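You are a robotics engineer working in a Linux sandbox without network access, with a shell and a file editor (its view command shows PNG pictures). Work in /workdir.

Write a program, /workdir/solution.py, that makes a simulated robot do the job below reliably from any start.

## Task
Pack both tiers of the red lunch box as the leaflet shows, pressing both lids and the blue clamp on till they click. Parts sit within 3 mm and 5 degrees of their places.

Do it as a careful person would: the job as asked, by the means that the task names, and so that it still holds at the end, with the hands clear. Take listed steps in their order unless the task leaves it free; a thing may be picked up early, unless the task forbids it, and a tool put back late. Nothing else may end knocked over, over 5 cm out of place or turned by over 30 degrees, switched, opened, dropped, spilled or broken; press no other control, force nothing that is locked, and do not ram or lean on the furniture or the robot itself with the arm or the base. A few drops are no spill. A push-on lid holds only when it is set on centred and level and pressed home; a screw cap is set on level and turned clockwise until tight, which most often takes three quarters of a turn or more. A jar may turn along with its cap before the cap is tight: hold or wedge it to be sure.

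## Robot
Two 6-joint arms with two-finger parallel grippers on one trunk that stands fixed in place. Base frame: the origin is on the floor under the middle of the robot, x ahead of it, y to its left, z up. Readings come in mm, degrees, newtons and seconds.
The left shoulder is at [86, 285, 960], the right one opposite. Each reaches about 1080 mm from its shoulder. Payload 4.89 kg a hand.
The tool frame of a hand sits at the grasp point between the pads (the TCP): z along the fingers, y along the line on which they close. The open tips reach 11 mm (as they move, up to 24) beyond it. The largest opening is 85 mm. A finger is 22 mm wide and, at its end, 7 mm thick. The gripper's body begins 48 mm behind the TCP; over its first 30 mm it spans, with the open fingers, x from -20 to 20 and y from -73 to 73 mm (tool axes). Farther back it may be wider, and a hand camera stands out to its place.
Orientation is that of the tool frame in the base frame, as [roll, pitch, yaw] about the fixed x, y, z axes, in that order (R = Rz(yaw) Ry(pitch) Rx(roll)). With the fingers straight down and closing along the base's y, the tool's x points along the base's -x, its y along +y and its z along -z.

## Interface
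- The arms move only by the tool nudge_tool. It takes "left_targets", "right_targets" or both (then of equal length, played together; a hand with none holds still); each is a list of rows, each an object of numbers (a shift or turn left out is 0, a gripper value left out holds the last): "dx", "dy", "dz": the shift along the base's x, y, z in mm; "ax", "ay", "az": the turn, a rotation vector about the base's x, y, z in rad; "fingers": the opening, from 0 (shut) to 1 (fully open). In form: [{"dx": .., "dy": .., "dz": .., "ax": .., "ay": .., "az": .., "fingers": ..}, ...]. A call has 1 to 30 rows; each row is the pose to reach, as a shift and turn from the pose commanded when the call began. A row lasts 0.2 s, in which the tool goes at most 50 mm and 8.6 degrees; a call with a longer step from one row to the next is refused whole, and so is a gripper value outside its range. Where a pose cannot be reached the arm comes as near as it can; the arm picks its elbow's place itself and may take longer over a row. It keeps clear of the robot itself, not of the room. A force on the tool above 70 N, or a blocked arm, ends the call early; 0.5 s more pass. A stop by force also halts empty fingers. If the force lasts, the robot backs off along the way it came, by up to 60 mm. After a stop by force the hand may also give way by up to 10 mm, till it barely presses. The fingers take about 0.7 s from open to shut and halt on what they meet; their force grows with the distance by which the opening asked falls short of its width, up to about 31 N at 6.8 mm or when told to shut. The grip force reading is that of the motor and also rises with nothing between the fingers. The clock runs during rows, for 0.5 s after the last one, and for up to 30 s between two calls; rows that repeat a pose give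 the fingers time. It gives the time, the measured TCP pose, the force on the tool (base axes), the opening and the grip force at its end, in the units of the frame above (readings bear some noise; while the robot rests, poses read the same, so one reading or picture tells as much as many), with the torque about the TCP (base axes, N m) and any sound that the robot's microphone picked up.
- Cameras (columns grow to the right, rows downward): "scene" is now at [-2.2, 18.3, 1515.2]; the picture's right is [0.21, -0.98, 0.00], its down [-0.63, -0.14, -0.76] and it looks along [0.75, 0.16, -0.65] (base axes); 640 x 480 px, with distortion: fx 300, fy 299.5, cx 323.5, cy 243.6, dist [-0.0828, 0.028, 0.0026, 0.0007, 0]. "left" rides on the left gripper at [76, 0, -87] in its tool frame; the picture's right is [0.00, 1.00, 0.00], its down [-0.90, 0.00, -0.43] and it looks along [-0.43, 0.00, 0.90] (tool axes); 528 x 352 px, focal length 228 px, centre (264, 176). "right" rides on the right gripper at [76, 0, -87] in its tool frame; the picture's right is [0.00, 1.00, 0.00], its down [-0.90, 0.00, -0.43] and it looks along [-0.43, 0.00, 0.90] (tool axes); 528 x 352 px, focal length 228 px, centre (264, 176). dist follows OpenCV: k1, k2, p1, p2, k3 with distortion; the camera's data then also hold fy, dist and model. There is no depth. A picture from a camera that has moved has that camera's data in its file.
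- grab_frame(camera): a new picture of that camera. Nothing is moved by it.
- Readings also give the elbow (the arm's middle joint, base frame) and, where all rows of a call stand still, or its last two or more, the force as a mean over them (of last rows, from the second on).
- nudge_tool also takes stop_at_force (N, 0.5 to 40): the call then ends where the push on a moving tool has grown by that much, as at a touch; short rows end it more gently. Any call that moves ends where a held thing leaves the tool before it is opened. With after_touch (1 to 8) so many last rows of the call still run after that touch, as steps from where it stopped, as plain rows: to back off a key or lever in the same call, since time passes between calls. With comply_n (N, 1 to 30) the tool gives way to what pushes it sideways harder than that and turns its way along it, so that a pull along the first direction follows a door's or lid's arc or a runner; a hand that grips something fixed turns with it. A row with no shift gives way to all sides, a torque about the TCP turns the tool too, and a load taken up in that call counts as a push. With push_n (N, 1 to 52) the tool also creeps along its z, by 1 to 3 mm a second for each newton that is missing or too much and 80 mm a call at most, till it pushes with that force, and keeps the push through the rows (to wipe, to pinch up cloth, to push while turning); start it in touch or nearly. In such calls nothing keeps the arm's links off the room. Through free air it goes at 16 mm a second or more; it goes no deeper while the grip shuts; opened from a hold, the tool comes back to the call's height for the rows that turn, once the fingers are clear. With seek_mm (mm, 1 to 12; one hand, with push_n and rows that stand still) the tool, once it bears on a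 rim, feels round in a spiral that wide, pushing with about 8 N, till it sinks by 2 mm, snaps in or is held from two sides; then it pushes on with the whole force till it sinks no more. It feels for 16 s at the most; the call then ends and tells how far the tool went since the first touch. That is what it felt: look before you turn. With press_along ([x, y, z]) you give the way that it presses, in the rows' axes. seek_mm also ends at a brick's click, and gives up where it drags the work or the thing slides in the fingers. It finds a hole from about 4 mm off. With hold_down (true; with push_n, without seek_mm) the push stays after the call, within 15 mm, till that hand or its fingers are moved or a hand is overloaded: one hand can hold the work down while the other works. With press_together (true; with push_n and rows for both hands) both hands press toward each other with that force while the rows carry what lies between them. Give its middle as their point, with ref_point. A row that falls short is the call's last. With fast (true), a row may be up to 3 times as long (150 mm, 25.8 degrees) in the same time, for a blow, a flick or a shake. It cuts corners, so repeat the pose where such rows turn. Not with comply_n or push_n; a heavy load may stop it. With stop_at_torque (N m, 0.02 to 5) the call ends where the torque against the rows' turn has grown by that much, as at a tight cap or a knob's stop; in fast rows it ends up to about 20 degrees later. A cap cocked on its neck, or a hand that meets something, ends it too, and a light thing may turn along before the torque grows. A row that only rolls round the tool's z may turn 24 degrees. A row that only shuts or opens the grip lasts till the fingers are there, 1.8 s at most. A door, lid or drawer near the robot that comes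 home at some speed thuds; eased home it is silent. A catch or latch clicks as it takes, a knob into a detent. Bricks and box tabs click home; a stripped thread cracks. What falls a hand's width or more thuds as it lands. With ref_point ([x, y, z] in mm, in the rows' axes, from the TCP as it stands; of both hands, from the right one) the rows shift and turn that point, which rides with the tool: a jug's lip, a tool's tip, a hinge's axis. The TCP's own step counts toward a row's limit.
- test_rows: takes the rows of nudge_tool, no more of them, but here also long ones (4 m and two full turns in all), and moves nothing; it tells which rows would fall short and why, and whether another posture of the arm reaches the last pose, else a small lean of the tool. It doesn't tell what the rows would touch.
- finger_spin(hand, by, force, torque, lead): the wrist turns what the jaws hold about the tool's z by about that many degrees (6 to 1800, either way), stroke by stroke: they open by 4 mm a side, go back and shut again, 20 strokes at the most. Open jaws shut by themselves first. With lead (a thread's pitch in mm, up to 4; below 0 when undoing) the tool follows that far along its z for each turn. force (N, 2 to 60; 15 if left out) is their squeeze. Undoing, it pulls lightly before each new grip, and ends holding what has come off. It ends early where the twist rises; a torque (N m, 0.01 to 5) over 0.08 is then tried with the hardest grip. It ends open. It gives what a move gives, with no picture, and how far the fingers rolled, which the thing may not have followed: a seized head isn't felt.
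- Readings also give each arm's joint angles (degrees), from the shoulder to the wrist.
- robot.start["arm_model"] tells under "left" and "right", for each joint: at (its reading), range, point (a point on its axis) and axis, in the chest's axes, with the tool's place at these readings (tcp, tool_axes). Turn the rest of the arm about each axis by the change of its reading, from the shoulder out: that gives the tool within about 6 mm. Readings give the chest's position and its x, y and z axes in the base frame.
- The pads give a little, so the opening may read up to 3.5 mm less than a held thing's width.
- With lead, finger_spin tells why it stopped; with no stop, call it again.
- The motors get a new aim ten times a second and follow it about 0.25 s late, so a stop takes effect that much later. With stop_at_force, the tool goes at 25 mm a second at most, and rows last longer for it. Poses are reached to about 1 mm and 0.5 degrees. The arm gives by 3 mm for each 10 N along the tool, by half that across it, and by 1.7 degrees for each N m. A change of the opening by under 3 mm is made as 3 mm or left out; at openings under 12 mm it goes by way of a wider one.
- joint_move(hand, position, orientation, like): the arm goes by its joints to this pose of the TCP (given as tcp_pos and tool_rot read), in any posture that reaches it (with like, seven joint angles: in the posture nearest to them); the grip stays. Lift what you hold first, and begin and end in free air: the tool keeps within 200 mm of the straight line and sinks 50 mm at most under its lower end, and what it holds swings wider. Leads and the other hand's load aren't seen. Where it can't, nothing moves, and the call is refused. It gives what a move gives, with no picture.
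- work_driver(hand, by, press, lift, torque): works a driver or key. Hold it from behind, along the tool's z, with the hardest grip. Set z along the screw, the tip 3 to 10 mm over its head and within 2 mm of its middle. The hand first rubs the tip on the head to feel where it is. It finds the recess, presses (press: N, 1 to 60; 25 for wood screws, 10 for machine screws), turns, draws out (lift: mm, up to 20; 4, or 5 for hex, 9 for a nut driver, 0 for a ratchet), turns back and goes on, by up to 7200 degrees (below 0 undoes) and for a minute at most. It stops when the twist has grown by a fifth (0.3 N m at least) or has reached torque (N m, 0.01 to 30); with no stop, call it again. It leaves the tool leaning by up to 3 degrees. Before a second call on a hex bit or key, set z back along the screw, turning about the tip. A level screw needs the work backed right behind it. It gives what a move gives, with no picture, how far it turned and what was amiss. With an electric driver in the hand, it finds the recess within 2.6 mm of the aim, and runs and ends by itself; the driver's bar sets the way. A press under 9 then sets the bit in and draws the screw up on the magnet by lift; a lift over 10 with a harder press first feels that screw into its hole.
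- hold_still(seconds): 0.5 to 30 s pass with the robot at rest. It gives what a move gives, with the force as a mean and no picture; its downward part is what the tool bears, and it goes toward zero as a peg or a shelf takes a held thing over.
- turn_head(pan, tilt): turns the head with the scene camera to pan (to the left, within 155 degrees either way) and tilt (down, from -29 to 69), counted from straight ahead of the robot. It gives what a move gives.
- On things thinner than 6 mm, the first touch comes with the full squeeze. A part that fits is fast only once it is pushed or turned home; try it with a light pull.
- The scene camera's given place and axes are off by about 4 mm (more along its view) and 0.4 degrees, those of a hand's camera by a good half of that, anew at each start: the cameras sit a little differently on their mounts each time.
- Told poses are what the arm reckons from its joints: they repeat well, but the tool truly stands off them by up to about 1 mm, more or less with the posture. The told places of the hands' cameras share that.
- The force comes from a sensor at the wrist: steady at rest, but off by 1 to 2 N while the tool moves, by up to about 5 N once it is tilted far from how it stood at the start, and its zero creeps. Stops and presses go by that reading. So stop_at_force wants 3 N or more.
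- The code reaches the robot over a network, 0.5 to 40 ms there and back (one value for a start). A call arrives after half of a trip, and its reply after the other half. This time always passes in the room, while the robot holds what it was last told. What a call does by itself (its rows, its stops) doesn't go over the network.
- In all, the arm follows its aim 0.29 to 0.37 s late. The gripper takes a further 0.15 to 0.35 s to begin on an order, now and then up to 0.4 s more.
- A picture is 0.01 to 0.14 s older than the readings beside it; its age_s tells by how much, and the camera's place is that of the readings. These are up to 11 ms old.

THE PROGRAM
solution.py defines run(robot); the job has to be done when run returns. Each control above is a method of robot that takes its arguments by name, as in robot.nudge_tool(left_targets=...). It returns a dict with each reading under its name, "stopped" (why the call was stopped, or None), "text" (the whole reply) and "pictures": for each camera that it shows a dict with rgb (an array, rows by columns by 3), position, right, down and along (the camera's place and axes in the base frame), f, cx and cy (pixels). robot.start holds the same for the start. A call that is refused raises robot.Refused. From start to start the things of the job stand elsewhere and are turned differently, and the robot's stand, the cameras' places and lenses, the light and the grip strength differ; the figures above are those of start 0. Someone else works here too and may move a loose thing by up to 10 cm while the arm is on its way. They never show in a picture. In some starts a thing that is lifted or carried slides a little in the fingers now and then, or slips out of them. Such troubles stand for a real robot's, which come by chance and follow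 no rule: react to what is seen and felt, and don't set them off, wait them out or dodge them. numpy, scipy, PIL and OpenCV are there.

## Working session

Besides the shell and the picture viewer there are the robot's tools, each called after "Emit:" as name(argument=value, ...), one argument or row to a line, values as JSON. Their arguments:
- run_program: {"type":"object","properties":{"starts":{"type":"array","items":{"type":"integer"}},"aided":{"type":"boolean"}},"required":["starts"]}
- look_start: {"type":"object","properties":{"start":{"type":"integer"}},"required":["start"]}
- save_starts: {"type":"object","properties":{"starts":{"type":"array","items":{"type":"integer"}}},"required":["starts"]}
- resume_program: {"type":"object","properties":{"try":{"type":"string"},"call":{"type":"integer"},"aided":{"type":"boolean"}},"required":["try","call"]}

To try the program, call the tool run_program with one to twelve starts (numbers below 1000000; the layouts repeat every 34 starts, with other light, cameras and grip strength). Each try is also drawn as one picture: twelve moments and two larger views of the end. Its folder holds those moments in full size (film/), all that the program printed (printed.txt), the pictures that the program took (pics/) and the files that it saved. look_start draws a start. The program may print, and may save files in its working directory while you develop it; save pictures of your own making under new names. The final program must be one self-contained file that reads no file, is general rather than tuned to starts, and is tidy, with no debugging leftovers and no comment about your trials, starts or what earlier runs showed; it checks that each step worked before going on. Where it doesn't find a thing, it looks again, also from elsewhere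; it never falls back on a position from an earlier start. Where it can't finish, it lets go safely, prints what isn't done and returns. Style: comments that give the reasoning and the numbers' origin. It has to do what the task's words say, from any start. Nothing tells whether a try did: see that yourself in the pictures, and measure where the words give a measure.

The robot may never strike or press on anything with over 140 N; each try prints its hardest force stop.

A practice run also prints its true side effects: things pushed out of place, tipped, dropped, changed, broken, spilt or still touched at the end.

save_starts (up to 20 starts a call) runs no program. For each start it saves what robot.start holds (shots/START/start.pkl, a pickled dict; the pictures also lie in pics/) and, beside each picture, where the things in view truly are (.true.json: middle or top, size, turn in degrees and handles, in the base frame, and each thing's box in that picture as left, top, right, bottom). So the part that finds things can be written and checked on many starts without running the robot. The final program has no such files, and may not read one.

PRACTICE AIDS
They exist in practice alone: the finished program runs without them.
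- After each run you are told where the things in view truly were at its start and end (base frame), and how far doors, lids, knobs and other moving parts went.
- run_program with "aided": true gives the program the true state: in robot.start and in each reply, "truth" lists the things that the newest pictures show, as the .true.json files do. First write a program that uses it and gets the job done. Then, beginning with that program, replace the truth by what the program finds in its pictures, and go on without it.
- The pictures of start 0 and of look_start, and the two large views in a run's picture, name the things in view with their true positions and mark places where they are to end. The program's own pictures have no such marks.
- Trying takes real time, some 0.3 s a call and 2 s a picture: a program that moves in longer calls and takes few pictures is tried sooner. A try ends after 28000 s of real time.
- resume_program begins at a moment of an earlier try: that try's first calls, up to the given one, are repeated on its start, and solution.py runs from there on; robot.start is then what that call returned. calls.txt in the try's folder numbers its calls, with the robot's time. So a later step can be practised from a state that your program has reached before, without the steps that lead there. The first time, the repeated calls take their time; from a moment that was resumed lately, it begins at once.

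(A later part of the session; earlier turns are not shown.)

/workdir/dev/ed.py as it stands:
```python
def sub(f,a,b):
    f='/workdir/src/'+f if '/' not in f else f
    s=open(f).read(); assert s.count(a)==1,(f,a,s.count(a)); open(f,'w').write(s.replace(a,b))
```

```bash
cd /workdir; cat src/d_table.py
```

```text
# -------------------------------------------------------- what is on the table

CELL = 4.0              # of the maps of the table
MAP = block(np.arange(460, 1100, CELL), np.arange(-800, 840, CELL), [0]).reshape(160, -1, 3)
STOCK = ((BOX, 1), (LID, 1), (TIER, 1), (INNER_LID, 1), (CLAMP, 1), (DIVIDER, 1), (SALAD, 1), (STEW, 1),
         (OMELETTE, 2), (TOAST, 2), (ROLL, 3), (TOMATO, 2), (SAUSAGE, 2), (BROCCOLI, 2))
FOUND = 0.3             # the least support of a thing that is really there
OUTLINED = 0.42         # the same for the weakest support of a big part
SURE = 0.5              # food that is fitted rightly in close views mostly has more
TOPPLED = 62            # the tilt of a floret that lies on its side
FLORET_RESTS = np.array([np.eye(3), turn(X * 180)] + [turn(Z * a) @ turn(X * TOPPLED) for a in range(0, 360, 10)])
# What the edges leave open: a roll is nearly round, and toast may be fitted to its neighbour's edge.
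SESAME_TRIALS = {shape: np.array([pose(axes=turn(X * a) @ turn(Z * b)) @ pose(shift)
                                  for a in range(0, 360, step) for b in (0, 180) for shift in shifts])
                 for shape, step, shifts in ((ROLL, 2, [0 * X]),
                                             (TOAST, 90, block(np.arange(-2, 2.1), np.arange(-6, 6.1, 0.75), [0])))}


def on_map(values, points):
    """A map's values at these points."""
    cells = np.clip(((points - MAP[0, 0])[..., :2] / CELL).round().astype(int), 0, np.array(values.shape) - 1)
    return values[cells[..., 0], cells[..., 1]]


def orientations(shape, fallen):
    """The ways in which such a part may lie, coarsely; symmetric ones only once."""
    if shape in (TOMATO, BROCCOLI):
        return [np.eye(3)]
    if shape.form == 'round':
        return [np.eye(3)] + [turn(Z * a) @ turn(X * b) for a in range(0, 360, 20) for b in (15, 30, 50, 81)]
    if shape.form == 'long':
        rolls = [0] if shape is SAUSAGE else range(0, 180, 15)
        leans = [turn(Y * b) @ turn(X * c) for b in (-30, -15, 0, 15, 30) for c in rolls] + [turn(Y * 90)]
        return [turn(Z * a) @ lean for a in range(0, 180, 12) for lean in leans]
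    leans = [np.eye(3)]
    if fallen:
        leans += [turn(axis * b) for axis in (X, Y) for b in (-25, -12, 12, 25)]
        leans += [turn(axis * b) for axis in (X, Y) for b in (-90, 90)] + [turn(X * 180)]
    return [turn(Z * a) @ lean for a in range(0, 180, 6) for lean in leans]


def twins(shape, place):
    """The poses in which the part lies just the same."""
    return [place @ pose(axes=turn(Z * a)) for a in range(0, 360, 15 if shape.form == 'round' else 180)]


def mismatch(shape, a, b):
    """The angle between two orientations, leaving aside what looks the same."""
    if shape.form == 'round':
        return angle(a[:3, 2], b[:3, 2])
    if shape is SAUSAGE:
        return 90 - abs(90 - angle(a[:3, 0], b[:3, 0]))
    agreement = (a[:3, :3] * b[:3, :3]).sum(0)
    flips = np.array([(1, 1, 1), (-1, -1, 1), (1, -1, -1), (-1, 1, -1)])[:4 if shape.form == 'long' else 2]
    return float(np.degrees(np.arccos(np.clip(((flips @ agreement).max() - 1) / 2, -1, 1))))


def squared(axes):
    """The nearest orientation with one of the part's own axes upright."""
    k = np.argmax(np.abs(axes[2]))
    return turn_onto(axes[:, k] * np.sign(axes[2, k]), Z) @ axes


def intrusion(thing, others):
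    """How deep a small part in this pose would cut into what is packed, or into the box's walls."""
    points, depths = moved(thing.pose, np.vstack([thing.shape.sparse[:, :3] * share for share in (1, 0.5)])), [0]
    for other in others:
        if other.packed and 'flat' not in (thing.shape.form, other.shape.form):
            planes = other.shape.planes[0]
            depths.append(-(moved(inverse(other.pose), points) @ planes[:, :3].T + planes[:, 3]).max(1).min())
        elif other.shape is BOX and thing.packed and thing.shape.radius < 60:
            depths.append((np.abs(moved(inverse(other.pose), points)[:, :2]) - (83, 49)).max())
    return max(depths)


class Table:
    """The table and all things on it, as learned from pictures."""

    def __init__(self):
        self.edge = None        # points along the table's edge
        self.inside = None      # map: distance from that edge
        self.board = None
        self.things = []

    def of(self, shape):
        return [thing for thing in self.things if thing.shape is shape]

    def without(self, *things):
        return [thing for thing in self.things if thing not in things]

    def ground(self, points):
        """The height of the table or the board under the points."""
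        return TABLE + 2 * BOARD.half[2] * (self.board.covers(points) if self.board else 0 * points[..., 0])

    def floor(self, thing, points):
        """The height at which the thing would rest at these points.  A small one may
        have fallen into any of the box's parts, a big one onto the box."""
        if thing.packed or thing.shape is BOARD:
            return thing.level + 0 * points[..., 0]
        level, small = self.ground(points), thing.shape.radius < 60
        for other in self.things:
            if other.shape in FLOORS and (small or other.packed):
                height = FLOORS[other.shape] - other.shape.half[2] if small else other.shape.half[2]
                level = np.maximum(level, (other.middle[2] + height) * other.covers(points))
        return level

    def room(self, things):
        """A map of the distance to these things, the board's edge and the table's."""
        taken = ((self.inside == 0) | (np.abs(self.board.inset(MAP)) < 2)).astype(np.uint8)
        for thing in things:
            cells = ((thing.corners() - MAP[0, 0])[:, 1::-1] / CELL).round().astype(np.int32)
            cv2.fillConvexPoly(taken, cv2.convexHull(cells), 1)
        return ndimage.distance_transform_edt(1 - taken) * CELL

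    def space(self, thing, place, ignored=()):
        """The space around a thing when it is in this pose."""
        others = self.without(thing, *ignored)
        there = Thing(thing.shape, place)
        rim = max([other.corners()[:, 2].max() for other in others
                   if other.shape.form == 'flat' and other.shape is not LEAFLET and other.covers(there.middle)] + [TABLE])
        return Space(self, others, there.corners()[:, 2].min(), rim)

    # ---- searching

    def evidence(self, view, shape, others):
        """Per pixel, how much it looks like the shape and whether it counts at all:
        known things of a similar colour say nothing about what is behind them."""
        value = view.colour(shape.colour)
        alike = {shape.colour}.union(*[group for group in LOOK_ALIKES if shape.colour in group])
        label = np.full_like(value, 2)
        view.paint(label, self.edge, 0)
        for other in sorted(others, key=lambda thing: thing.corners()[:, 2].min()):
            known = other.shape is LEAFLET or other.shape.colour in alike or shape is BOARD
            for points in other.shape.outline:
                if other.shape in FLOORS:       # nor do its walls; only its opening shows anything
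                    view.paint(label, moved(other.pose, points), 2)
                    points = points[points[:, 2] == points[:, 2].max()]
                view.paint(label, moved(other.pose, points), 2 if known else int(other.shape is BOARD))
        label = cv2.dilate(label, disc(3))
        if shape is TOAST:
            value = np.where(label == 1, np.maximum(view.colour('crust'), value // 4), value)
        weight = view.free * (label < 2)
        return np.dstack([value / np.float32(255) * weight, weight]).astype(np.float32)

    @staticmethod
    def votes(points, views, images):
        """The share of views in which each point has the colour; near views count more."""
        total = 0
        for view, image in zip(views, images):
            nearness = 300 ** 2 / ((points - view.eye) ** 2).sum(-1, keepdims=True)
            total = total + view.read(image, view.project(points)) * nearness
        return total[..., 0] / (total[..., 1] + 0.15)

    def candidates(self, thing, views, images, radius):
        """Spots around the thing where there is a patch of its colour and size."""
        shape = thing.shape
        apart = np.linalg.norm(MAP[..., :2] - thing.middle[:2], axis=2)
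        allowed = (self.inside > 0) & (apart < radius + shape.radius)
        points = MAP[allowed]
        points[:, 2] = self.floor(thing, points) + np.percentile(shape.skin[:, 2], 70) + shape.half[2]
        votes = np.zeros(allowed.shape)
        votes[allowed] = self.votes(points, views, images)
        size = np.sqrt(shape.half[0] * shape.half[1]) / CELL
        inner, outer = (ndimage.gaussian_filter(votes, k * size) / (ndimage.gaussian_filter(1.0 * allowed, k * size) + 0.01)
                        for k in (0.5, 1.3))
        votes = inner - outer
        peaks = (votes == ndimage.maximum_filter(votes, int(2.2 * shape.half[:2].mean() / CELL) | 1))
        peaks &= (votes > max(0.02, 0.3 * votes.max())) & allowed
        spots = MAP[peaks][np.argsort(-votes[peaks])]
        spots[:, 2] = self.floor(thing, spots) + shape.half[2]
        return spots

    def rough_poses(self, shape, views, images, spot, fallen):
        """The poses near a spot that best keep the shape within its colour in all views."""
        cell = float(np.clip(shape.radius / 22, 1.5, 4))
        span = np.array([1.3 * shape.radius + 12] * 2 + [shape.radius + 12 if fallen else shape.half[2] + 16])
        count = (2 * span / cell).astype(int)
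        grid = self.votes(np.indices(count).transpose(1, 2, 3, 0) * cell + spot - span, views, images)
        axes = np.array(orientations(shape, fallen))
        points = shape.sparse[:60 if len(axes) > 400 else 150, :3] @ axes.transpose(0, 2, 1)
        places = np.tile(spot, (len(axes), 1))
        steps = block((-1, 0, 1), (-1, 0, 1), (-1, 0, 1) if fallen else (0,))
        for stride in (4, 4, 2, 2, 1):
            trials = places[:, None] + steps * stride * cell
            cloud = trials[:, :, None] + points[:, None]
            floor = self.ground(cloud) if fallen else spot[2] - shape.half[2]
            sunk = (floor - cloud[..., 2]).max(-1)
            lift = np.maximum(sunk, 0) if fallen else sunk
            cloud[..., 2] += lift[..., None]
            trials[..., 2] += lift
            index = np.clip(((cloud - spot + span) / cell + 0.5).astype(int), 0, count - 1)
            merit = ndimage.gaussian_filter(grid, stride / 3)[index[..., 0], index[..., 1], index[..., 2]].mean(-1)
            places, merit = trials[np.arange(len(axes)), merit.argmax(1)], merit.max(1)
            keep = np.argsort(-merit)[:max(90, 2 * len(axes) // 3)]
            axes, points, places = axes[keep], points[keep], places[keep]
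        poses = []
        for candidate in sorted(map(pose, places, axes), key=lambda place: -self.overlap(shape, place, views, images)):
            if len(poses) < 5 and all(mismatch(shape, candidate, other) > 20 for other in poses):
                poses.append(candidate)
        return poses

    @staticmethod
    def overlap(shape, place, views, images):
        """The pixels of its colour that a shape would cover, less the other ones."""
        total = 0.0
        for view, image in zip(views, images):
            cover = np.zeros(image.shape[:2], np.uint8)
            for points in shape.outline:
                view.paint(cover, moved(place, points), 1)
            x, y, wide, high = cv2.boundingRect(cover)
            window = np.s_[y:y + high, x:x + wide]
            total += image[window][cover[window] > 0].sum(0) @ (2.5, -1)
        return total

    def settled(self, thing):
        """The nearest pose in which the thing lies flat on what is under it."""
        axes = np.eye(3) if thing.shape.form == 'round' else squared(thing.pose[:3, :3])
        if thing.shape is BROCCOLI:
            axes = FLORET_RESTS[np.argmax(FLORET_RESTS[:, :, 2] @ thing.pose[:3, 2])]
        elif thing.shape is ROLL and abs(axes[2, 0]) < 0.5:
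            # It is round enough to stay turned about its length.
            rolled = heading((axes.T @ thing.pose[:3, :3])[1:, 1])
            axes = axes @ turn(X * rolled * (abs(rolled) > 4.5))
        depth = (thing.shape.corners @ axes[2]).min()
        return pose(np.r_[thing.middle[:2], self.floor(thing, thing.middle) - depth], axes)

    def may_lean(self, thing, others):
        """Whether the thing is close enough to another, or to the board's edge, to lean on it."""
        cloud = thing.cloud()
        near = [other.cloud() for other in others if other is not self.board and not other.packed
                and length(other.middle - thing.middle) < other.shape.radius + thing.shape.radius + 3]
        return (any(cKDTree(points).query(cloud)[0].min() < 3 for points in near)
                or np.abs(self.board.inset(cloud)).min() < 3)

    def refine(self, thing, views, others, starts):
        """Fits the thing from each of the poses and keeps the best.  Lying flat is
        likelier than leaning, and can be measured better, so it gets a bonus: a
        large one where there is nothing to lean on."""
        def attempt(start, prior, reaches, if_flat):
            thing.pose = start
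            if prior is RESTING:
                thing.pose = self.settled(thing)
            fit([thing], views, [prior], others, reaches)
            cloud = thing.cloud()
            under = thing.level if thing.packed else self.ground(cloud)
            sunk = np.minimum(under - cloud[:, 2], np.abs(self.board.inset(cloud))).max()
            score = support(thing, views, others) / (1 + max(intrusion(thing, others) - 2.5, 0) / 2)
            # Nothing here is thin enough to prop a part up by less than 3 mm.
            propped = np.abs(thing.corners() - moved(self.settled(thing), thing.shape.corners))[:, 2].max() > 3
            bonus = 1 if propped else if_flat * (1 if prior is not RESTING or self.may_lean(thing, others) else 1.3)
            if thing.shape is OMELETTE and thing.packed and angle(thing.pose[:3, 2], top) < 30:
                bonus *= 1.2        # on its side it looks much the same, but it seldom tumbles
            if thing.shape in SESAME:
                bonus *= 1 + strewn(thing.shape, np.array(twins(thing.shape, thing.pose)), views, others).max() / 3
            return score * bonus / (1 + max(sunk - 1.5, 0) / 8), score, thing.pose

        def best(results):
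            _, thing.score, thing.pose = max(results, key=lambda result: result[0])

        top = thing.pose[:3, 2]
        best([attempt(start, leeway(6, 12), (6, 4, 3, 2, 1.5), 1.08) for start in starts])
        reaches = (1.5, 1.5) if thing.shape is TOAST else (4, 3, 2, 1.5)
        best([attempt(start, prior, reaches, bonus) for start in self.right_side_up(thing, views, others, top)
              for prior, bonus in ((leeway(4, 8), 0.7), (RESTING, 1.08))])

    def right_side_up(self, thing, views, others, top):
        """The outline does not tell which side of a food is its top.  These are its
        poses with z through the top; `top` is what was believed so far."""
        if thing.shape is TOMATO:
            return [pose(thing.middle)]
        if thing.shape is BROCCOLI:
            merit = crowned(thing, views, others, FLORET_RESTS[:, :, 2])
            return [pose(thing.middle, FLORET_RESTS[k]) for k in {0, np.argmax(merit)}]
        if thing.shape in SESAME:
            poses = np.vstack([start @ SESAME_TRIALS[thing.shape] for start in (thing.pose, self.settled(thing))])
            flat = np.cos(4 * np.arctan2(poses[:, 2, 1], poses[:, 2, 2]))
            aside = np.linalg.norm(poses[:, :3, 3] - thing.middle, axis=1)
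            likely = 0.05 * flat + (0.25 if thing.packed else 0.07) * poses[:, :3, 2] @ top - aside / 60
            return [poses[np.argmax(strewn(thing.shape, poses, views, others) + likely)]]
        if thing.shape.form != 'long' and thing.shape is not DIVIDER:
            return [thing.pose]
        if thing.shape is SAUSAGE:
            return [pose(thing.middle, turn(Z * heading(thing.pose[:3, 0])) @ turn(Y * (angle(thing.pose[:3, 0], Z) - 90)))]
        sides = [thing.pose @ pose(axes=turn(X * a)) for a in (0, 90, 180, 270)]
        # Top and bottom look alike; one that tumbled points away from where it came from.
        likely = top + Z + 0.3 * unit(thing.middle - (self.board.middle if thing.origin is None else thing.origin))
        return [max(sides[k::2], key=lambda side: side[:3, 2] @ likely) for k in range(1 + (thing.shape is OMELETTE))]

    def search(self, like, views, others, count=1, radius=1e4, fallen=False):
        """Up to `count` things like this one within a radius of it, the surest first."""
        shape, found = like.shape, []
        images = [self.evidence(view, shape, others) for view in views]
        for spot in self.candidates(like, views, images, radius)[:count + 5]:
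            best = sorted((k for k, view in enumerate(views) if view.read(view.free, view.project(spot)) > 0),
                          key=lambda k: length(views[k].eye - spot))[:6]
            if not best:
                continue
            close = [views[k] for k in best]
            starts = self.rough_poses(shape, close, [images[k] for k in best], spot, fallen or shape.form != 'flat')
            thing = copy.copy(like)
            self.refine(thing, close, others, starts + [pose(spot, like.pose[:3, :3])])
            found.append(thing)
            if sum(thing.score > 0.6 for thing in found) >= count:
                break
        kept = []
        for thing in sorted(found, key=lambda thing: -thing.score):
            if thing.score > FOUND and all(length(thing.middle - other.middle) > 1.5 * shape.half.min() + 3
                                           for other in kept + others if other.shape.form == shape.form):
                kept.append(thing)
        return kept[:count]

    # ---- keeping track

    def shift(self, thing, place):
        """Notes a thing's new pose.  What is packed goes along with the box's parts."""
        motion = place @ inverse(thing.pose)
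        for other in self.things:
            if other is thing or (other.packed and thing.packed and thing.shape in FLOORS):
                other.pose = motion @ other.pose

    def follow(self, base, views, *ignored):
        """Measures a part of the box again; returns whether it is still about where it was."""
        others, results = self.without(base, *ignored), []
        for shift in (0 * X, 10 * X, -10 * X, 10 * Y, -10 * Y, 35 * X, -35 * X):
            again = Thing(base.shape, base.pose @ pose(shift))
            fit([again], views, [RESTING], others, (9, 6, 4, 3, 2, 1.5))
            score = weakest_support(again, views, others)
            results.append((score - 0.14 * (length(again.middle - base.middle) > 3), again.pose))
            if score > 0.62:
                break
        base.score, place = max(results, key=lambda result: result[0])
        if base.score > OUTLINED:
            self.shift(base, place)
        return base.score > OUTLINED

    def locate(self, thing, views, radius):
        """Finds a thing again within a radius of where it was; returns whether it did."""
        others, again = self.without(thing), copy.copy(thing)
        if radius > 1e3:        # it may have been taken for something else
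            others = others[:2] + [other for other in others[2:]
                                   if other.packed or other.score > SURE or other.shape is thing.shape]
        # An edge may be taken for one beside it: the other side of a rim, or a neighbour's.
        step = 6 if thing.shape.form == 'flat' else 4 * thing.packed
        self.refine(again, views, others, [thing.pose @ pose(step * way) for way in (0 * X, X, -X, Y, -Y) if step or not way.any()])
        again.score += 0.02
        found = self.search(thing, views, others, 1, radius, fallen=again.score < 0.45)
        best = max([again] + found, key=lambda other: other.score)
        if best.score < SURE and thing.shape.form == 'long' and len(views) < 5:
            best = max(best, self.comb(best if best.score > FOUND else thing, views, others), key=lambda other: other.score)
        if best.score > FOUND:
            thing.score = best.score
            self.shift(thing, max(twins(thing.shape, best.pose), key=lambda twin: twin[:3, 0] @ thing.pose[:3, 0]))
        return best.score > FOUND

    def comb(self, like, views, others):
        """Tries many poses around a thing by their edges alone.  Colour can mislead: toast
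        has that of the board, and rice in the shade that of the table."""
        trials = []
        for shift, yaw in itertools.product([0 * X] + [turn(Z * a) @ X * 9 for a in range(0, 360, 60)], range(0, 180, 20)):
            trial = copy.copy(like)
            trial.pose = pose(like.middle + shift, turn(Z * yaw))
            trial.pose = self.settled(trial)
            fit([trial], views, [RESTING], others, (8, 5, 3, 2))
            trials.append((support(trial, views, others), trial.pose))
        self.refine(trial, views, others, [place for _, place in sorted(trials, key=lambda result: -result[0])[:3]])
        return trial

    def notice(self, views, subject):
        """Checks that the other things in view are still where they were."""
        if subject.packed and subject.shape is not BOX:
            self.follow(max((thing for thing in self.without(subject) if thing.packed and thing.shape in FLOORS),
                            key=lambda thing: thing.middle[2]), views)
        for thing in self.without(subject)[2:]:
            others = self.without(thing)
            if not thing.packed and in_view(thing, views, others) and support(thing, views, others) < 0.15:
                self.locate(thing, views, 120)

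    # ---- the first survey

    def patch(self, colour, views, height, allowed):
        """A map of the patches of a colour on a level plane that are wider than a hand."""
        images = [np.dstack([view.colour(colour) / 255 * view.free, view.free]).astype(np.float32) for view in views]
        mask = (self.votes(MAP + Z * height, views, images) > 0.55) & allowed
        mask = ndimage.binary_opening(ndimage.binary_fill_holes(mask), disc(15))
        cores = ndimage.binary_erosion(mask, disc(25))
        if not cores.any():
            raise Trouble(f'nothing of the colour "{colour}" is in view')
        return ndimage.binary_propagation(cores, mask=mask)

    def find_furniture(self, views):
        """Finds the table's edges, the board and the leaflet."""
        top = np.zeros(MAP.shape[:2], np.uint8)
        bare = np.argwhere(self.patch('table', views, TABLE, True))
        cv2.fillConvexPoly(top, cv2.convexHull(bare[:, ::-1].astype(np.int32)), 1)
        self.inside = ndimage.distance_transform_edt(np.pad(top, 1))[1:-1, 1:-1] * CELL
        self.edge = MAP[self.inside == CELL] + Z * TABLE

        wood = MAP[self.patch('wood', views, TABLE + 12, self.inside > 8)]
        middle, _, yaw = cv2.minAreaRect(wood[:, :2].astype(np.float32))
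        self.board = self.best_resting(BOARD, views, [pose((*middle, TABLE + 6), turn(Z * (yaw + a)))
                                                      for a in (0, 90)])

        # The leaflet stands at the back and faces the robot: try all places there.
        white = [np.dstack([(view.colour('white') / 255 - view.colour('table') / 255) * view.free, view.free])
                 .astype(np.float32) for view in views]
        sheet = block(np.linspace(-200, 200, 17), [0], (-143, -135, -156, -164)) @ turn(X * 30)
        signs = np.tile((1, 1, -1, -1), 17)     # white above its lower edge, table below
        starts = [pose((x, y, TABLE + LEAFLET.half[2]), turn(Z * (yaw - 90)))
                  for x in range(980, 1200, 8) for y in range(-300, 301, 12) for yaw in (-8, -4, 0, 4, 8)]
        merit = self.votes(np.array([moved(start, sheet) for start in starts]), views, white) @ signs
        self.things = [self.board, self.best_resting(LEAFLET, views, [starts[np.argmax(merit)]])]

    @staticmethod
    def best_resting(shape, views, starts):
        things = [Thing(shape, start) for start in starts]
        for thing in things:
            fit([thing], views, [RESTING], reaches=(12, 8, 5, 3, 2))
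            thing.score = support(thing, views, [])
        return max(things, key=lambda thing: thing.score)

    def find_stock(self, views, stock=STOCK):
        """Looks for the parts that are still missing; returns the names of those not found."""
        missing = []
        for shape, count in stock:
            for fallen in (False, True) if shape.form == 'flat' else (True,):
                if len(self.of(shape)) < count:
                    self.things += self.search(Thing(shape, pose()), views, self.things,
                                               count - len(self.of(shape)), fallen=fallen)
            missing += [shape.name] * (count - len(self.of(shape)))
        return missing

    def face_box(self, views):
        """Turns the box's x toward the end that has the pale ribs for the divider."""
        box = self.of(BOX)[0]

        def paleness(place):
            points = moved(place, block((17.5, 34.2), (-46.5, 46.5), np.arange(-12, 13, 2)))
            colours = []
            for view in views:
                pixels = view.project(points)
                seen = (view.read(view.free, pixels) > 0) & ~hidden(points, view.eye, self.things)
                colours.append(view.read(view.rgb, pixels[seen]))
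            red, green, _ = np.vstack(colours).T
            return np.mean(green / np.maximum(red, 20))

        box.pose = max(twins(BOX, box.pose), key=paleness)

    def calibrate(self, all_views):
        """Finds each camera's mounting errors from all the things in its views together."""
        for camera in dict.fromkeys(view.camera for view in all_views):
            views = [view for view in all_views if view.camera is camera]
            things = [thing for thing in self.things if thing.shape is not LEAFLET
                      and sum(view.read(view.free, view.project(thing.middle)) for view in views) > 1]
            priors = []
            for thing in things:
                flat = self.settled(thing)
                resting = mismatch(thing.shape, flat, thing.pose) < 0.5
                thing.pose = flat if resting else thing.pose
                priors.append(RESTING if resting else leeway(4, 6))
            fit(things, views, priors, self.without(*things), (4, 3, 2, 1.5), camera)

    def take_stock(self, views):
        """Finds everything.  The big parts first serve to calibrate the cameras,
        which the search for the small ones needs."""
        self.find_furniture(views)
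        self.find_stock(views, STOCK[:4])
        self.calibrate(views)
        self.things = self.things[:2]
        missing = self.find_stock(views)
        self.calibrate(views)
        return missing


# The heights of the floors over the bottoms of these parts.
FLOORS = {BOX: 4.0, INNER_LID: 2.5, TIER: 8.7, LID: 9.7}
```

```bash
cd /workdir; cat dev/hooks.py dev/build.py dev/odd.sh
```

```text
# ======================= development hooks (not part of the final program)
import pickle, time, traceback
np.set_printoptions(suppress=True, precision=1, linewidth=200)
_NAME = {'lunch box': BOX, 'box divider': DIVIDER, 'side dish tier': TIER, 'rice roll': ROLL, 'sesame toast finger': TOAST, 'salad cup': SALAD, 'stew cup': STEW, 'omelette slice': OMELETTE, 'small sausage': SAUSAGE, 'cherry tomato': TOMATO, 'broccoli floret': BROCCOLI}
_S = dict(truth=[], calls=0, pics=0, t=0, events=[], job=None, seen={}, verbose=False, last=None)


class _Robot:
    def __init__(self, robot):
        self._r = robot; self.start = robot.start; self.Refused = robot.Refused

    def __getattr__(self, name):
        f = getattr(self._r, name)

        def call(**kw):
            rep = f(**kw); _S['calls'] += 1; _S['last'] = rep
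            if name == 'grab_frame':
                _S['pics'] += 1; _S['truth'] = rep.get('truth') or []
            _S['t'] = rep.get('time_s', _S['t'])
            if rep.get('heard') or (rep.get('stopped') and 'as much as was asked' not in rep['stopped']):
                log('   !', rep.get('heard'), (rep.get('stopped') or '')[:200])
            return rep
        return call


def log(*a):
    with open('log.txt', 'a') as f:
        _print(f"[{_S['calls']}]", *a, file=f)


import builtins
_print = builtins.print


def print(*a):
    log('>>', *a)


def _true(thing):
    c = [t for t in _S['truth'] if _NAME.get(t['name']) is thing.shape]
    return min(c, key=lambda t: length(thing.middle - t['centre'])) if c else None


def _err(thing):
    t = _true(thing)
    if not t:
        return '(no truth)'
    sh = thing.shape
    y = t['yaw'] + (90 if sh in (ROLL, TOAST, DIVIDER) else 0)
    dy = (heading(thing.pose[:3, 0]) - y + 90) % 180 - 90 if sh.form != 'round' else 0
    return f"err {thing.middle - t['centre']} yaw {dy:.1f} tilt {thing.tilt:.0f}/{t['tilt']}"


def _event(kind, thing, views, **more):
    job = _S['job']
    _S['events'].append(dict(kind=kind, call=_S['calls'], subject=job.table.things.index(thing) if thing in job.table.things else None,
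        things=[(t.shape.name, t.pose, t.packed) for t in job.table.things], levels=[t.level for t in job.table.things], truth=_S['truth'],
        views=[(v.number, v.side, v.tool, v.opening) for v in views], **more))


def _wrap(cls, name):
    def deco(g):
        f = getattr(cls, name)
        static = isinstance(cls.__dict__[name], staticmethod)
        h = lambda *a, **k: g(f, *a, **k)
        setattr(cls, name, staticmethod(h) if static else h)
    return deco


@_wrap(Arm, 'look')
def _(f, arm):
    v = f(arm); v.number, v.side, v.opening = _S['calls'], arm.side, arm.opening
    _S['view'] = v
    return v


@_wrap(Job, 'take_stock')
def _(f, job):
    _S['job'] = job; f(job)
    log('stock', ' '.join(f'{t.shape.name[:3]}{t.score:.2f}' for t in job.table.things), 'bias', [round(a.bias, 2) for a in job.arms], [a.camera.error for a in job.arms])


@_wrap(Table, 'locate')
def _(f, table, thing, views, radius):
    _event('locate', thing, views, radius=radius); before = thing.pose
    r = f(table, thing, views, radius)
    s = ''
    if thing.shape in (ROLL, TOAST):
        s = f'ses {strewn(thing.shape, np.array(twins(thing.shape, thing.pose)), views, table.without(thing)).max():.2f}'
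    log(f'  locate {thing.shape.name} r{radius} {r} at {thing.middle} s{thing.score:.2f} moved {length(thing.middle - before[:3, 3]):.1f}', _err(thing), s)
    return r


@_wrap(Table, 'follow')
def _(f, table, base, views, *ignored):
    _event('follow', base, views); before = base.pose
    r = f(table, base, views, *ignored)
    log(f'  follow {base.shape.name} s{base.score:.2f} moved {base.middle - before[:3, 3]} {heading(base.pose[:3, 0]) - heading(before[:3, 0]):.2f}', _err(base))
    return r


@_wrap(Job, 'carry')
def _(f, job, thing, move, place=None):
    if move:
        a, b = move.start @ move.grip.tool, move.goal @ move.grip.tool
        log(f'MOVE {thing.shape.name} {move.arm.side} -> {"place" if place else move.goal[:3, 3]} c{move.cost:.1f} g{move.grip.cost:.1f} w{move.grip.width:.0f} lean {angle(a[:3, 2], -Z):.0f}>{angle(b[:3, 2], -Z):.0f} tilt {thing.tilt:.0f}>{angle(move.goal[:3, 2], Z):.0f}')
    return f(job, thing, move, place)


@_wrap(Job, 'measure_load')
def _(f, job, arm, *more):
    before, thing = arm.hold, arm.load
    try:
        return f(job, arm, *more)
    finally:
        now = thing.pose; thing.pose = arm.tool @ before; _event('load', thing, [_S['view']]); thing.pose = now
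        thing.shape.form == 'flat' and log(f'  in hand s{thing.score:.2f} shift {arm.hold[:3, 3] - before[:3, 3]} turn {turn_vector(arm.hold[:3, :3] @ before[:3, :3].T)} opening {arm.opening}', _err(thing))


@_wrap(Fitting, 'next_offset')
def _(f, fitting, offset, above, lever):
    r = f(fitting, offset, above, lever)
    log(f'  feel at {np.round(offset, 2)} above {above:.1f} lever {lever} F {_S["F"]:.1f} -> {r}')
    return r


@_wrap(Job, 'feel')
def _(f, arm, free):
    r = f(arm, free); _S['F'] = arm.force[2] - free[0][2]
    return r


@_wrap(Job, 'press_home')
def _(f, arm, tool):
    out = []; go = arm.go; _S['F'] = 0
    def logged(*a, **k):
        r = go(*a, **k); out.append(f'{arm.tool[2, 3] - tool[2, 3]:.1f}/{arm.force[2]:.0f}N/{length(arm.torque[:2]) / 1000:.1f}'); return r
    arm.go = logged; z = arm.tool[2, 3] - tool[2, 3]
    try:
        r = f(arm, tool)
    finally:
        del arm.go
    log(f'  press from {z:.1f}: {r}', ' '.join(out))
    return r


@_wrap(Arm, 'close_on')
def _(f, arm, grip):
    out = []; sense = arm.sense
    def logged(*a):
        r = sense(*a); out.append(f'{arm.opening}/{r[2]:.1f}'); return r
    arm.sense = logged
    try:
        r = f(arm, grip)
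    finally:
        del arm.sense
    log(f'  close w{grip.width:.1f} {r} {arm.opening}/{arm.squeeze}', ' '.join(out))
    return r


@_wrap(Arm, 'go')
def _(f, arm, target, *a, **k):
    r = f(arm, target, *a, **k)
    if r and arm.tool[2, 3] - target[2, 3] > 2 and (not arm.load or arm.load.shape.form != 'flat'):
        log(f'  stop {arm.tool[2, 3] - target[2, 3]:.1f} above; F {arm.tool[:3, :3].T @ arm.force} T {arm.tool[:3, :3].T @ arm.torque}')
    return r


@_wrap(Job, 'let_go')
def _(f, job, arm, opening, lift):
    log(f'  let go at bottom {arm.load.corners()[:, 2].min() - TABLE if arm.load else 0:.1f} F {arm.force} opening {arm.opening}>{opening:.1f}')
    f(job, arm, opening, lift)


@_wrap(Job, 'misplaced')
def _(f, job, place, allowed):
    r = f(job, place, allowed); thing = place.thing; base = job.base_of(place); goal = place.pose(base)
    t, b = _true(thing), _true(base); s = ''
    if t and b:
        a = min((b['yaw'], b['yaw'] + 180), key=lambda a: -turn(Z * a)[:, 0] @ base.pose[:3, 0])
        s = f"TRUE {turn(Z * -a) @ (np.array(t['centre']) - b['centre']) * (1, 1, 0) - place.local[:3, 3]} tilt {t['tilt']}"
    if thing.packed and (r or not place.done):
        log(f'  check {thing.shape.name} {"OFF" if r else "ok"} {base.pose[:3, :3].T @ (thing.middle - goal[:3, 3])} turn {mismatch(thing.shape, thing.pose, goal):.1f}', s)
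    return r


_run = run


def run(robot):
    t0 = time.time()
    import os; log('cwd', os.getcwd())
    try:
        _run(_Robot(robot))
    except Exception:
        print(traceback.format_exc().strip())
    job = _S['job']
    if job:
        pickle.dump(dict(events=_S['events'], inside=job.table.inside, edge=job.table.edge,
                         cameras={a.side: a.camera.__dict__ for a in job.arms}), open('events.pkl', 'wb'))
    _print(open('log.txt').read().splitlines()[-1][:200])
    log('END', _S['t'], 'pics', _S['pics'], 'real', round(time.time() - t0), 'cpu', round(time.process_time()))


@_wrap(Job, 'correct')
def _(f, job, arm, step):
    log(f'  correct by {step[:3, 3]} {heading(step[:3, 0]):.1f}')
    return f(job, arm, step)


@_wrap(Job, 'recheck')
def _(f, job, place, views):
    was = [p for p in job.places if p.done]; f(job, place, views)
    for p in was:
        p.done or log(f'  REOPEN {p.shape.name} s{support(p.thing, views, job.table.without(p.thing)):.2f}')
import sys,glob
src=''.join(open(f).read() for f in sorted(glob.glob('/workdir/src/*.py')))
for extra in sys.argv[1:]:
    src+=open(f'/workdir/dev/{extra}.py').read()
compile(src,'solution.py','exec'); open('/workdir/solution.py','w').write(src); print(len(src.splitlines()),'lines')
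# only the unusual lines of the runs' logs
for d in ../runs/$1*; do python lg.py $(basename $d) | sed 's/ !left//g; s/ >>The lunch box is packed and closed./ DONE/' | grep -vE '^[0-9]+ \S+ +\S* ?[lr][>~] c[0-9]+ w[0-9]+( L[0-9>]+)?( T[0-9]+>[0-9]+)?\.{0,3}( P\+)?( C)?( ok)?( \(-?[01]\.[0-9]?,-?[01]\.[0-9]?,t[0-3]\))?$' | grep -v '^ stop' | sed -E 's/ c[0-9]+ w[0-9]+//; s/pics .*//' | cut -c1-${2:-170}; done
```

```bash
cd /workdir/dev && cat > p.py <<'EOF'
from ed import sub
sub('d_table.py', "bonus *= 1.2        # on its side", "bonus *= 1.35       # on its side")
EOF
python p.py && python build.py hooks; cat ../src/e_arm.py
```

```text
2531 lines


# ---------------------------------------------------------------------- arms

SHOULDER = np.array([60, 420, 960])     # the left one's first joint
FULL_STRETCH = 808      # upper arm and forearm are 425 and 392 long; the elbow stays a little bent
ROOMY = 18              # clearance that is enough for travelling
WARY = TABLE + 140      # below this height the hand comes down slowly: the tallest part is 115 high
OPEN = 85
SNUG = 3                # how much wider than a part the fingers have to open at least
SLACK = 0.6             # least grip force on food; empty fingers read up to 0.2


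def posture(sign, tools):
    """For tool poses: the arm's stretch, its last joint's angle, and points along its
    wrist and forearm.  The lengths are those of the robot's arm model."""
    shoulder = SHOULDER * (1, sign, 1)
    fingers, thumb = tools[..., :3, 2], tools[..., :3, 0]
    wrist = tools[..., :3, 3] - 242 * fingers - shoulder
    radius = np.maximum(np.hypot(wrist[..., 0], wrist[..., 1]), 135)
    swing = np.arctan2(wrist[..., 1], wrist[..., 0]) + sign * np.arcsin(134 / radius)
    aside = np.stack([-np.sin(swing), np.cos(swing), 0 * swing], -1)
    link = unit(np.cross(fingers, aside))
    joint = wrist - 100 * link
    forearm = joint + 134 * sign * aside
    roll = np.degrees(np.arctan2((thumb * np.cross(link, fingers)).sum(-1), -(thumb * link).sum(-1)))
    links = np.stack([joint, (joint + forearm) / 2] + [forearm * share for share in (1, 0.87, 0.74)], -2)
    return np.linalg.norm(forearm, axis=-1), roll, links + shoulder


def blend(a, b, step=40, winding=0):
    """Poses from a to b, each at most a step and 7.5 degrees after the last.  The turn
    is split into a lean and a turn about the vertical, so what is level at both
    ends stays level on the way."""
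    lean = turn_vector(turn_onto(b[2, :3], a[2, :3]))
    yaw = heading(b[:3, :3] @ (a[:3, :3] @ turn(lean))[0]) + winding
    shift = b[:3, 3] - a[:3, 3]
    count = int(max(length(shift) / step, (abs(yaw) + length(lean)) / 7.5)) + 1
    return [pose(a[:3, 3] + t * shift, turn(Z * yaw * t) @ a[:3, :3] @ turn(lean * t))
            for t in np.arange(1, count + 1) / count]


def block_gap(points, blocks, gap):
    """The least distance from the points to the blocks, if it is under the given gap."""
    for x0, x1, y0, y1, z0, z1 in blocks:
        x, y, z = points[:, (points[2] > z0 - gap) & (points[2] < z1 + gap)]
        apart = np.maximum.reduce([x0 - x, x - x1, y0 - y, y - y1, z0 - z, z - z1])
        gap = min(gap, apart.min(initial=gap))
    return float(gap)


@functools.lru_cache(maxsize=256)
def hand_corners(opening):
    return np.vstack([block((x0, x1), (-y1, y1), (z0, z1)) for x0, x1, _, y1, z0, z1 in hand_blocks(opening)])


def hand_gap(tool, opening, points, gap=ROOMY):
    local = moved(inverse(tool).astype(np.float32), points).T
    local[1] = np.abs(local[1])
    return block_gap(local[:, (np.abs(local[0]) < 94 + gap) & (local[1] < 85 + gap)], hand_blocks(opening), gap)


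class Space:
    """The room that the table and some things leave for an arm.  Where a part is taken
    or set down, the floor is what it rests on and the rim what it has to be lifted over."""

    def __init__(self, table, things, floor=TABLE, rim=TABLE):
        self.table, self.rim = table, rim
        self.middles = np.array([thing.middle for thing in things]).reshape(-1, 3)
        self.radii = np.array([thing.shape.radius for thing in things])
        self.clouds = []
        for thing in things:
            cloud, up = thing.cloud(), thing.shape.skin[:, 3:] @ thing.pose[2, :3]
            cloud = cloud[(up > -0.9) & (cloud[:, 2] > floor + 1) & ((up < 0.9) | (thing is not table.board))]
            self.clouds.append(cloud[np.argsort(cloud[:, 2])].astype(np.float32))

    def lift(self, bottom):
        """How far a part with its bottom at this height goes straight up to be free."""
        return np.maximum(self.rim + 12 - bottom, 25)

    def points(self, around, radius):
        """The things' surface points near these places and not far below them."""
        apart = np.linalg.norm(self.middles[:, None] - around, axis=2).min(1) - self.radii
        lowest = around[:, 2].min() - radius
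        return np.vstack([np.empty((0, 3), np.float32)]
                         + [cloud[np.searchsorted(cloud[:, 2], lowest):]
                            for cloud, near in zip(self.clouds, apart < radius + 60) if near])

    def headroom(self, points):
        return float((points[:, 2] - self.table.ground(points)).min())

    def gap(self, arm, tool, opening, enough=ROOMY):
        """The clearance of the hand and the arm from the things, up to what is enough."""
        corners = moved(tool, hand_corners(opening))
        links = posture(arm.sign, tool)[2]
        thick = 62      # the wrist's housings reach this far from their axes
        gap = min(enough, self.headroom(links) - thick) if self.headroom(corners) > -0.5 else -9
        if gap > 0:
            near = self.points(links, thick + gap)
            gap = min([gap] + [np.linalg.norm(near - link, axis=1).min(initial=1e3) - thick for link in links])
        return hand_gap(tool, opening, self.points(corners, gap), gap) if gap > 0 else gap

    def shaft(self, arm, tool, opening, enough=12):
        """The clearance at a pose and on the way straight up from it."""
        for height in (0, 14, 30):
            enough = self.gap(arm, shifted(tool, Z * height), opening, enough) if enough > 0 else enough
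        return enough

    def widest(self, arm, tool, width):
        """The opening that leaves the fingers as much room outside as toward the part."""
        return max((width + 2 * play for play in (1.5, 2, 3, 4, 5, 6.5, 8)), key=lambda opening: min(
            (opening - width) / 2, self.shaft(arm, tool, opening) + (opening - width) / 8))

    def load_gap(self, shape, place, enough=ROOMY):
        """The clearance of a part's bounding block."""
        corners = moved(place, shape.corners)
        local = moved(inverse(place), self.points(corners, enough)).T
        return block_gap(local, [np.c_[-shape.half, shape.half].ravel()], min(enough, self.headroom(corners)))


class Arm:
    """One arm with its gripper and camera, and the part that it holds."""

    def __init__(self, robot, side, table):
        self.robot, self.side, self.table = robot, side, table
        self.sign = 1 if side == 'left' else -1
        self.load = self.hold = self.grip = None    # the held part, its pose in the tool frame, the grip
        self.clicked = False
        self.bias = 0.0                             # added to its heights; found by touching the table
        self.read(robot.start)
        self.aim = self.tool
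        self.camera = Camera(robot.start['pictures'][side], self.tool)
        self.parking = pose((450, 560 * self.sign, 1050), turn(Y * 180))

    def read(self, reply):
        def value(name):
            return np.array(reply[f'{self.side}_{name}'], float)

        self.tool = pose(value('tcp_pos') + Z * self.bias,
                         Rotation.from_euler('xyz', value('tool_rot'), degrees=True).as_matrix())
        self.force, self.torque = value('contact_force'), 1000 * value('ft_torque')
        self.opening, self.squeeze = float(value('width')), float(value('grasp_force'))
        self.clicked |= any(sound in str(reply.get('heard')) for sound in ('snap', 'click'))
        if self.load:
            self.load.pose = self.tool @ self.hold

    def sense(self, count=4):
        """Force, torque (N mm) and grip force at rest, as means that even out their noise."""
        readings = []
        for _ in range(count):
            self.read(self.robot.hold_still(seconds=0.5))
            readings.append((self.force, self.torque, self.squeeze))
        return [np.mean(values, 0) for values in zip(*readings)]

    def space(self):
        return Space(self.table, self.table.without(self.load))

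    def strain(self, tools):
        """A cost for leaning and for nearing the arm's limits; infinite beyond them."""
        stretch, roll, _ = posture(self.sign, tools)
        lean = np.degrees(np.arccos(np.clip(-tools[..., 2, 2], -1, 1)))
        cost = (lean / 20) ** 2 + np.maximum(stretch - 780, 0) / 20 + np.maximum(np.abs(roll) - 120, 0) / 40
        return np.where((stretch < FULL_STRETCH) & (np.abs(roll) < 165) & (lean < 63), cost, np.inf)

    # ---- moving

    def nudge(self, poses, opening, **options):
        """One call of the robot's tool; returns why it was stopped, if it was."""
        rows = []
        for target in poses + poses[-1:]:
            values = np.r_[target[:3, 3] - self.aim[:3, 3],
                           np.radians(turn_vector(target[:3, :3] @ self.aim[:3, :3].T))]
            rows.append(dict(zip(('dx', 'dy', 'dz', 'ax', 'ay', 'az'), values.tolist())))
            if opening is not None:
                rows[-1]['fingers'] = float(np.clip((opening - 0.4) / OPEN, 0, 1))
        try:
            reply = self.robot.nudge_tool(**{f'{self.side}_targets': rows}, **options)
        except self.robot.Refused as refusal:
            raise Mishap(f'a move was refused ({refusal})') from refusal
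        self.read(reply)
        return reply['stopped'] or ''

    def play(self, poses, opening=None, pressing=False, **options):
        """Goes through the poses and comes to rest; returns whether a touch ended it early.
        Unless the tool is pressing, the next move counts from where it is measured."""
        target, alarms = poses[-1], 0
        while poses:
            batch, poses = poses[:20], poses[20:]       # 20 rows stay under half a turn
            stopped = self.nudge(batch, opening, **options)
            self.aim = batch[-1] if pressing and not stopped else self.tool
            if ('force' in stopped and 'stop_at_force' in options) or (stopped and opening is not None):
                return True
            if 'left the tool' in stopped and alarms < 4 and self.load and self.feels_load():
                # The pads only lost touch for a moment: go on from here.
                alarms += 1
                here = int(np.argmin([np.linalg.norm((tool - self.aim)[:3] * (300, 300, 300, 1)) for tool in batch]))
                poses = blend(self.aim, batch[here]) + batch[here + 1:] + poses
            elif stopped:
                raise Mishap(f'the {self.side} arm was {stopped}')
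        if not pressing and length(self.tool[:3, 3] - target[:3, 3]) > 6:
            raise Mishap(f'the {self.side} arm fell short')
        return False

    def go(self, target, step=25, **options):
        """Moves straight, so many mm in a row."""
        return self.play(blend(self.aim, target, step), **options)

    def rise(self, height):
        self.play(self.within_reach(blend(self.aim, shifted(self.aim, Z * height), 15)))

    def set_fingers(self, opening, rows=3):
        """The call is repeated if it ends early, as it does when the pads lose touch for a moment."""
        if abs(opening - self.opening) > 1:
            for _ in range(6):
                if not self.play([self.aim] * rows, opening):
                    break

    def close_on(self, grip):
        """Grips a part; returns whether the fingers hold it.  A gentle grip starts slack and is
        taken anew, a bit tighter each time, since the fingers make no steps under 3 mm."""
        if not grip.ask:
            self.set_fingers(0)
            # The pads give by about 3.5 mm, and the reading goes in steps of half a millimetre.
            return max(grip.width - 4.5, grip.width / 2) < self.opening < grip.width + 1.6
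        for tighter in np.arange(0, 2.2, 0.3):
            self.set_fingers(grip.ask - tighter, 6)
            if self.sense()[2] > SLACK:
                return True
            self.set_fingers(grip.width + SNUG)
        return False

    def feels_load(self):
        return self.sense()[2] > SLACK / 2 if self.grip.ask else self.opening > self.grip.width / 2

    def within_reach(self, poses):
        """The poses, drawn in toward the shoulder where they are too far."""
        poses = np.array(poses)
        for _ in range(4):
            stretch, _, links = posture(self.sign, poses)
            inward = unit((links[:, -1] - links[:, -2]) * (1, 1, 0))
            poses[:, :3, 3] += inward * np.maximum(stretch - FULL_STRETCH, 0)[:, None]
        return list(poses)

    def clearance(self, space, tool):
        opening = round(self.opening)
        gap = min(space.gap(self, tool, opening), space.headroom(moved(tool, hand_corners(opening))))
        return min(gap, space.load_gap(self.load.shape, tool @ self.hold)) if self.load else gap

    def clear_above(self, tool):
        """The lowest pose over this one that is within reach and has room all round."""
        space = self.space()
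        poses = self.within_reach([shifted(tool, Z * height) for height in range(0, 200, 10)])
        return next((tool for tool in poses if self.clearance(space, tool) >= ROOMY), poses[-1])

    def travel(self, target):
        """Goes up, across and down, as low as there is room, turning the way that
        the wrist's last joint allows."""
        space, start = self.space(), self.aim
        tight = min(self.clearance(space, start), self.clearance(space, target), 8) - 1
        for level in np.arange(min(start[2, 3], max(target[2, 3], WARY)), 1200, 25):
            ends = [shifted(end, Z * max(level - end[2, 3], 0)) for end in (start, target)]
            for winding in (0, -360, 360):
                across = self.within_reach(ends[:1] + blend(*ends, 40, winding))
                roll = posture(self.sign, np.array(across))[1]
                if np.abs(np.diff(roll)).max() > 90 or np.abs(roll).max() > 173:
                    continue
                up, down = (self.within_reach(blend(*pair)) for pair in ((start, ends[0]), (ends[1], target)))
                if (all(self.clearance(space, tool) >= ROOMY for tool in across)
                        and all(self.clearance(space, tool) > tight for tool in up + down)):
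                    high = [tool for tool in down if tool[2, 3] > min(WARY, ends[1][2, 3] - 3)]
                    self.play(up + across + high)
                    self.creep(down[len(high):])
                    return
        raise Mishap(f'the {self.side} arm has no free way')

    def creep(self, poses):
        """Goes slowly down to where someone may have put something since the last look."""
        start = self.aim
        if poses and self.play(poses, stop_at_force=10):
            self.go(start)
            raise Mishap(f'the {self.side} hand met something that has been moved')

    def park(self):
        if length(self.tool[:3, 3] - self.parking[:3, 3]) > 10:
            self.travel(self.parking)

    # ---- looking

    def look(self):
        """A picture from where the hand is."""
        rgb = self.robot.grab_frame(camera=self.side)['pictures'][self.side]['rgb']
        return View(rgb, self.camera, self.tool, self.opening)

    def viewpoint(self, eye, course, slant, ray=Z):
        """The tool pose in which a ray of the camera starts at the eye, and runs with this
        heading at this angle from straight down."""
        ray = self.camera.mount[:3, :3] @ ray
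        axes = turn(Z * course) @ turn(Y * (180 - slant)) @ turn_onto(ray, Z)
        return pose(eye - axes @ self.camera.mount[:3, 3], axes)

    def lookout(self, axes, thing):
        """A low tool pose with this attitude, from which one end of a big part shows beyond the fingers."""
        camera, way = axes @ self.camera.mount[:3], unit(axes[:, 0] * (1, 1, 0))
        end = thing.middle + Z * thing.shape.half[2] + way * ((thing.corners() - thing.middle) @ way).max()
        ray = camera[:, :3] @ (0, -0.45, 1)
        return pose(end + 125 * ray / ray[2] - camera[:, 3], axes)

    def viewpoints(self, thing, count, distance):
        """Tool poses from which much of the thing shows, from different sides."""
        space, others = self.space(), self.table.without(thing)
        rays = unit(np.array([(0, -0.18, 1), (0, 0.1, 1)]))     # over the fingers or between them
        options = []
        for course, slant, ray in itertools.product(range(0, 360, 30), (22, 34, 46), rays):
            sight = turn(Z * course) @ turn(Y * -slant) @ -Z
            tool = self.viewpoint(thing.middle - distance * sight, course, slant, ray)
            strain = float(self.strain(tool))
            if strain < 9 and self.clearance(space, tool) >= ROOMY:
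                seen = seen_skin(thing, View(None, self.camera, tool, self.opening), others, thing.shape.sparse)[1]
                options.append((tool, sight, seen, strain, float(posture(self.sign, tool)[1])))
        chosen, roll = [], posture(self.sign, self.tool)[1]

        def worth(option):
            _, sight, seen, strain, its_roll = option
            new = seen & ~np.any([other[2] for other in chosen] + [~seen], axis=0)
            apart = min([1.0] + [angle(sight, other[1]) / 50 for other in chosen])
            return (new.sum() + seen.sum() * apart) / (1 + strain / 20 + abs(its_roll - roll) / 1500)

        while options and len(chosen) < count:
            chosen.append(options.pop(int(np.argmax([worth(option) for option in options]))))
        return [option[0] for option in sorted(chosen, key=lambda option: abs(option[4] - roll))]

    def look_at(self, thing, count=2, farther=0):
        """Pictures of the thing from several sides, from where it fills a fifth or more of their height."""
        self.set_fingers(OPEN)
        views = []
        for extra in (0, 50, 100):
            for tool in self.viewpoints(thing, count - len(views), 150 + thing.shape.radius + farther + extra):
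                self.travel(tool)
                views.append(self.look())
            if len(views) == count:
                break
        return views
```

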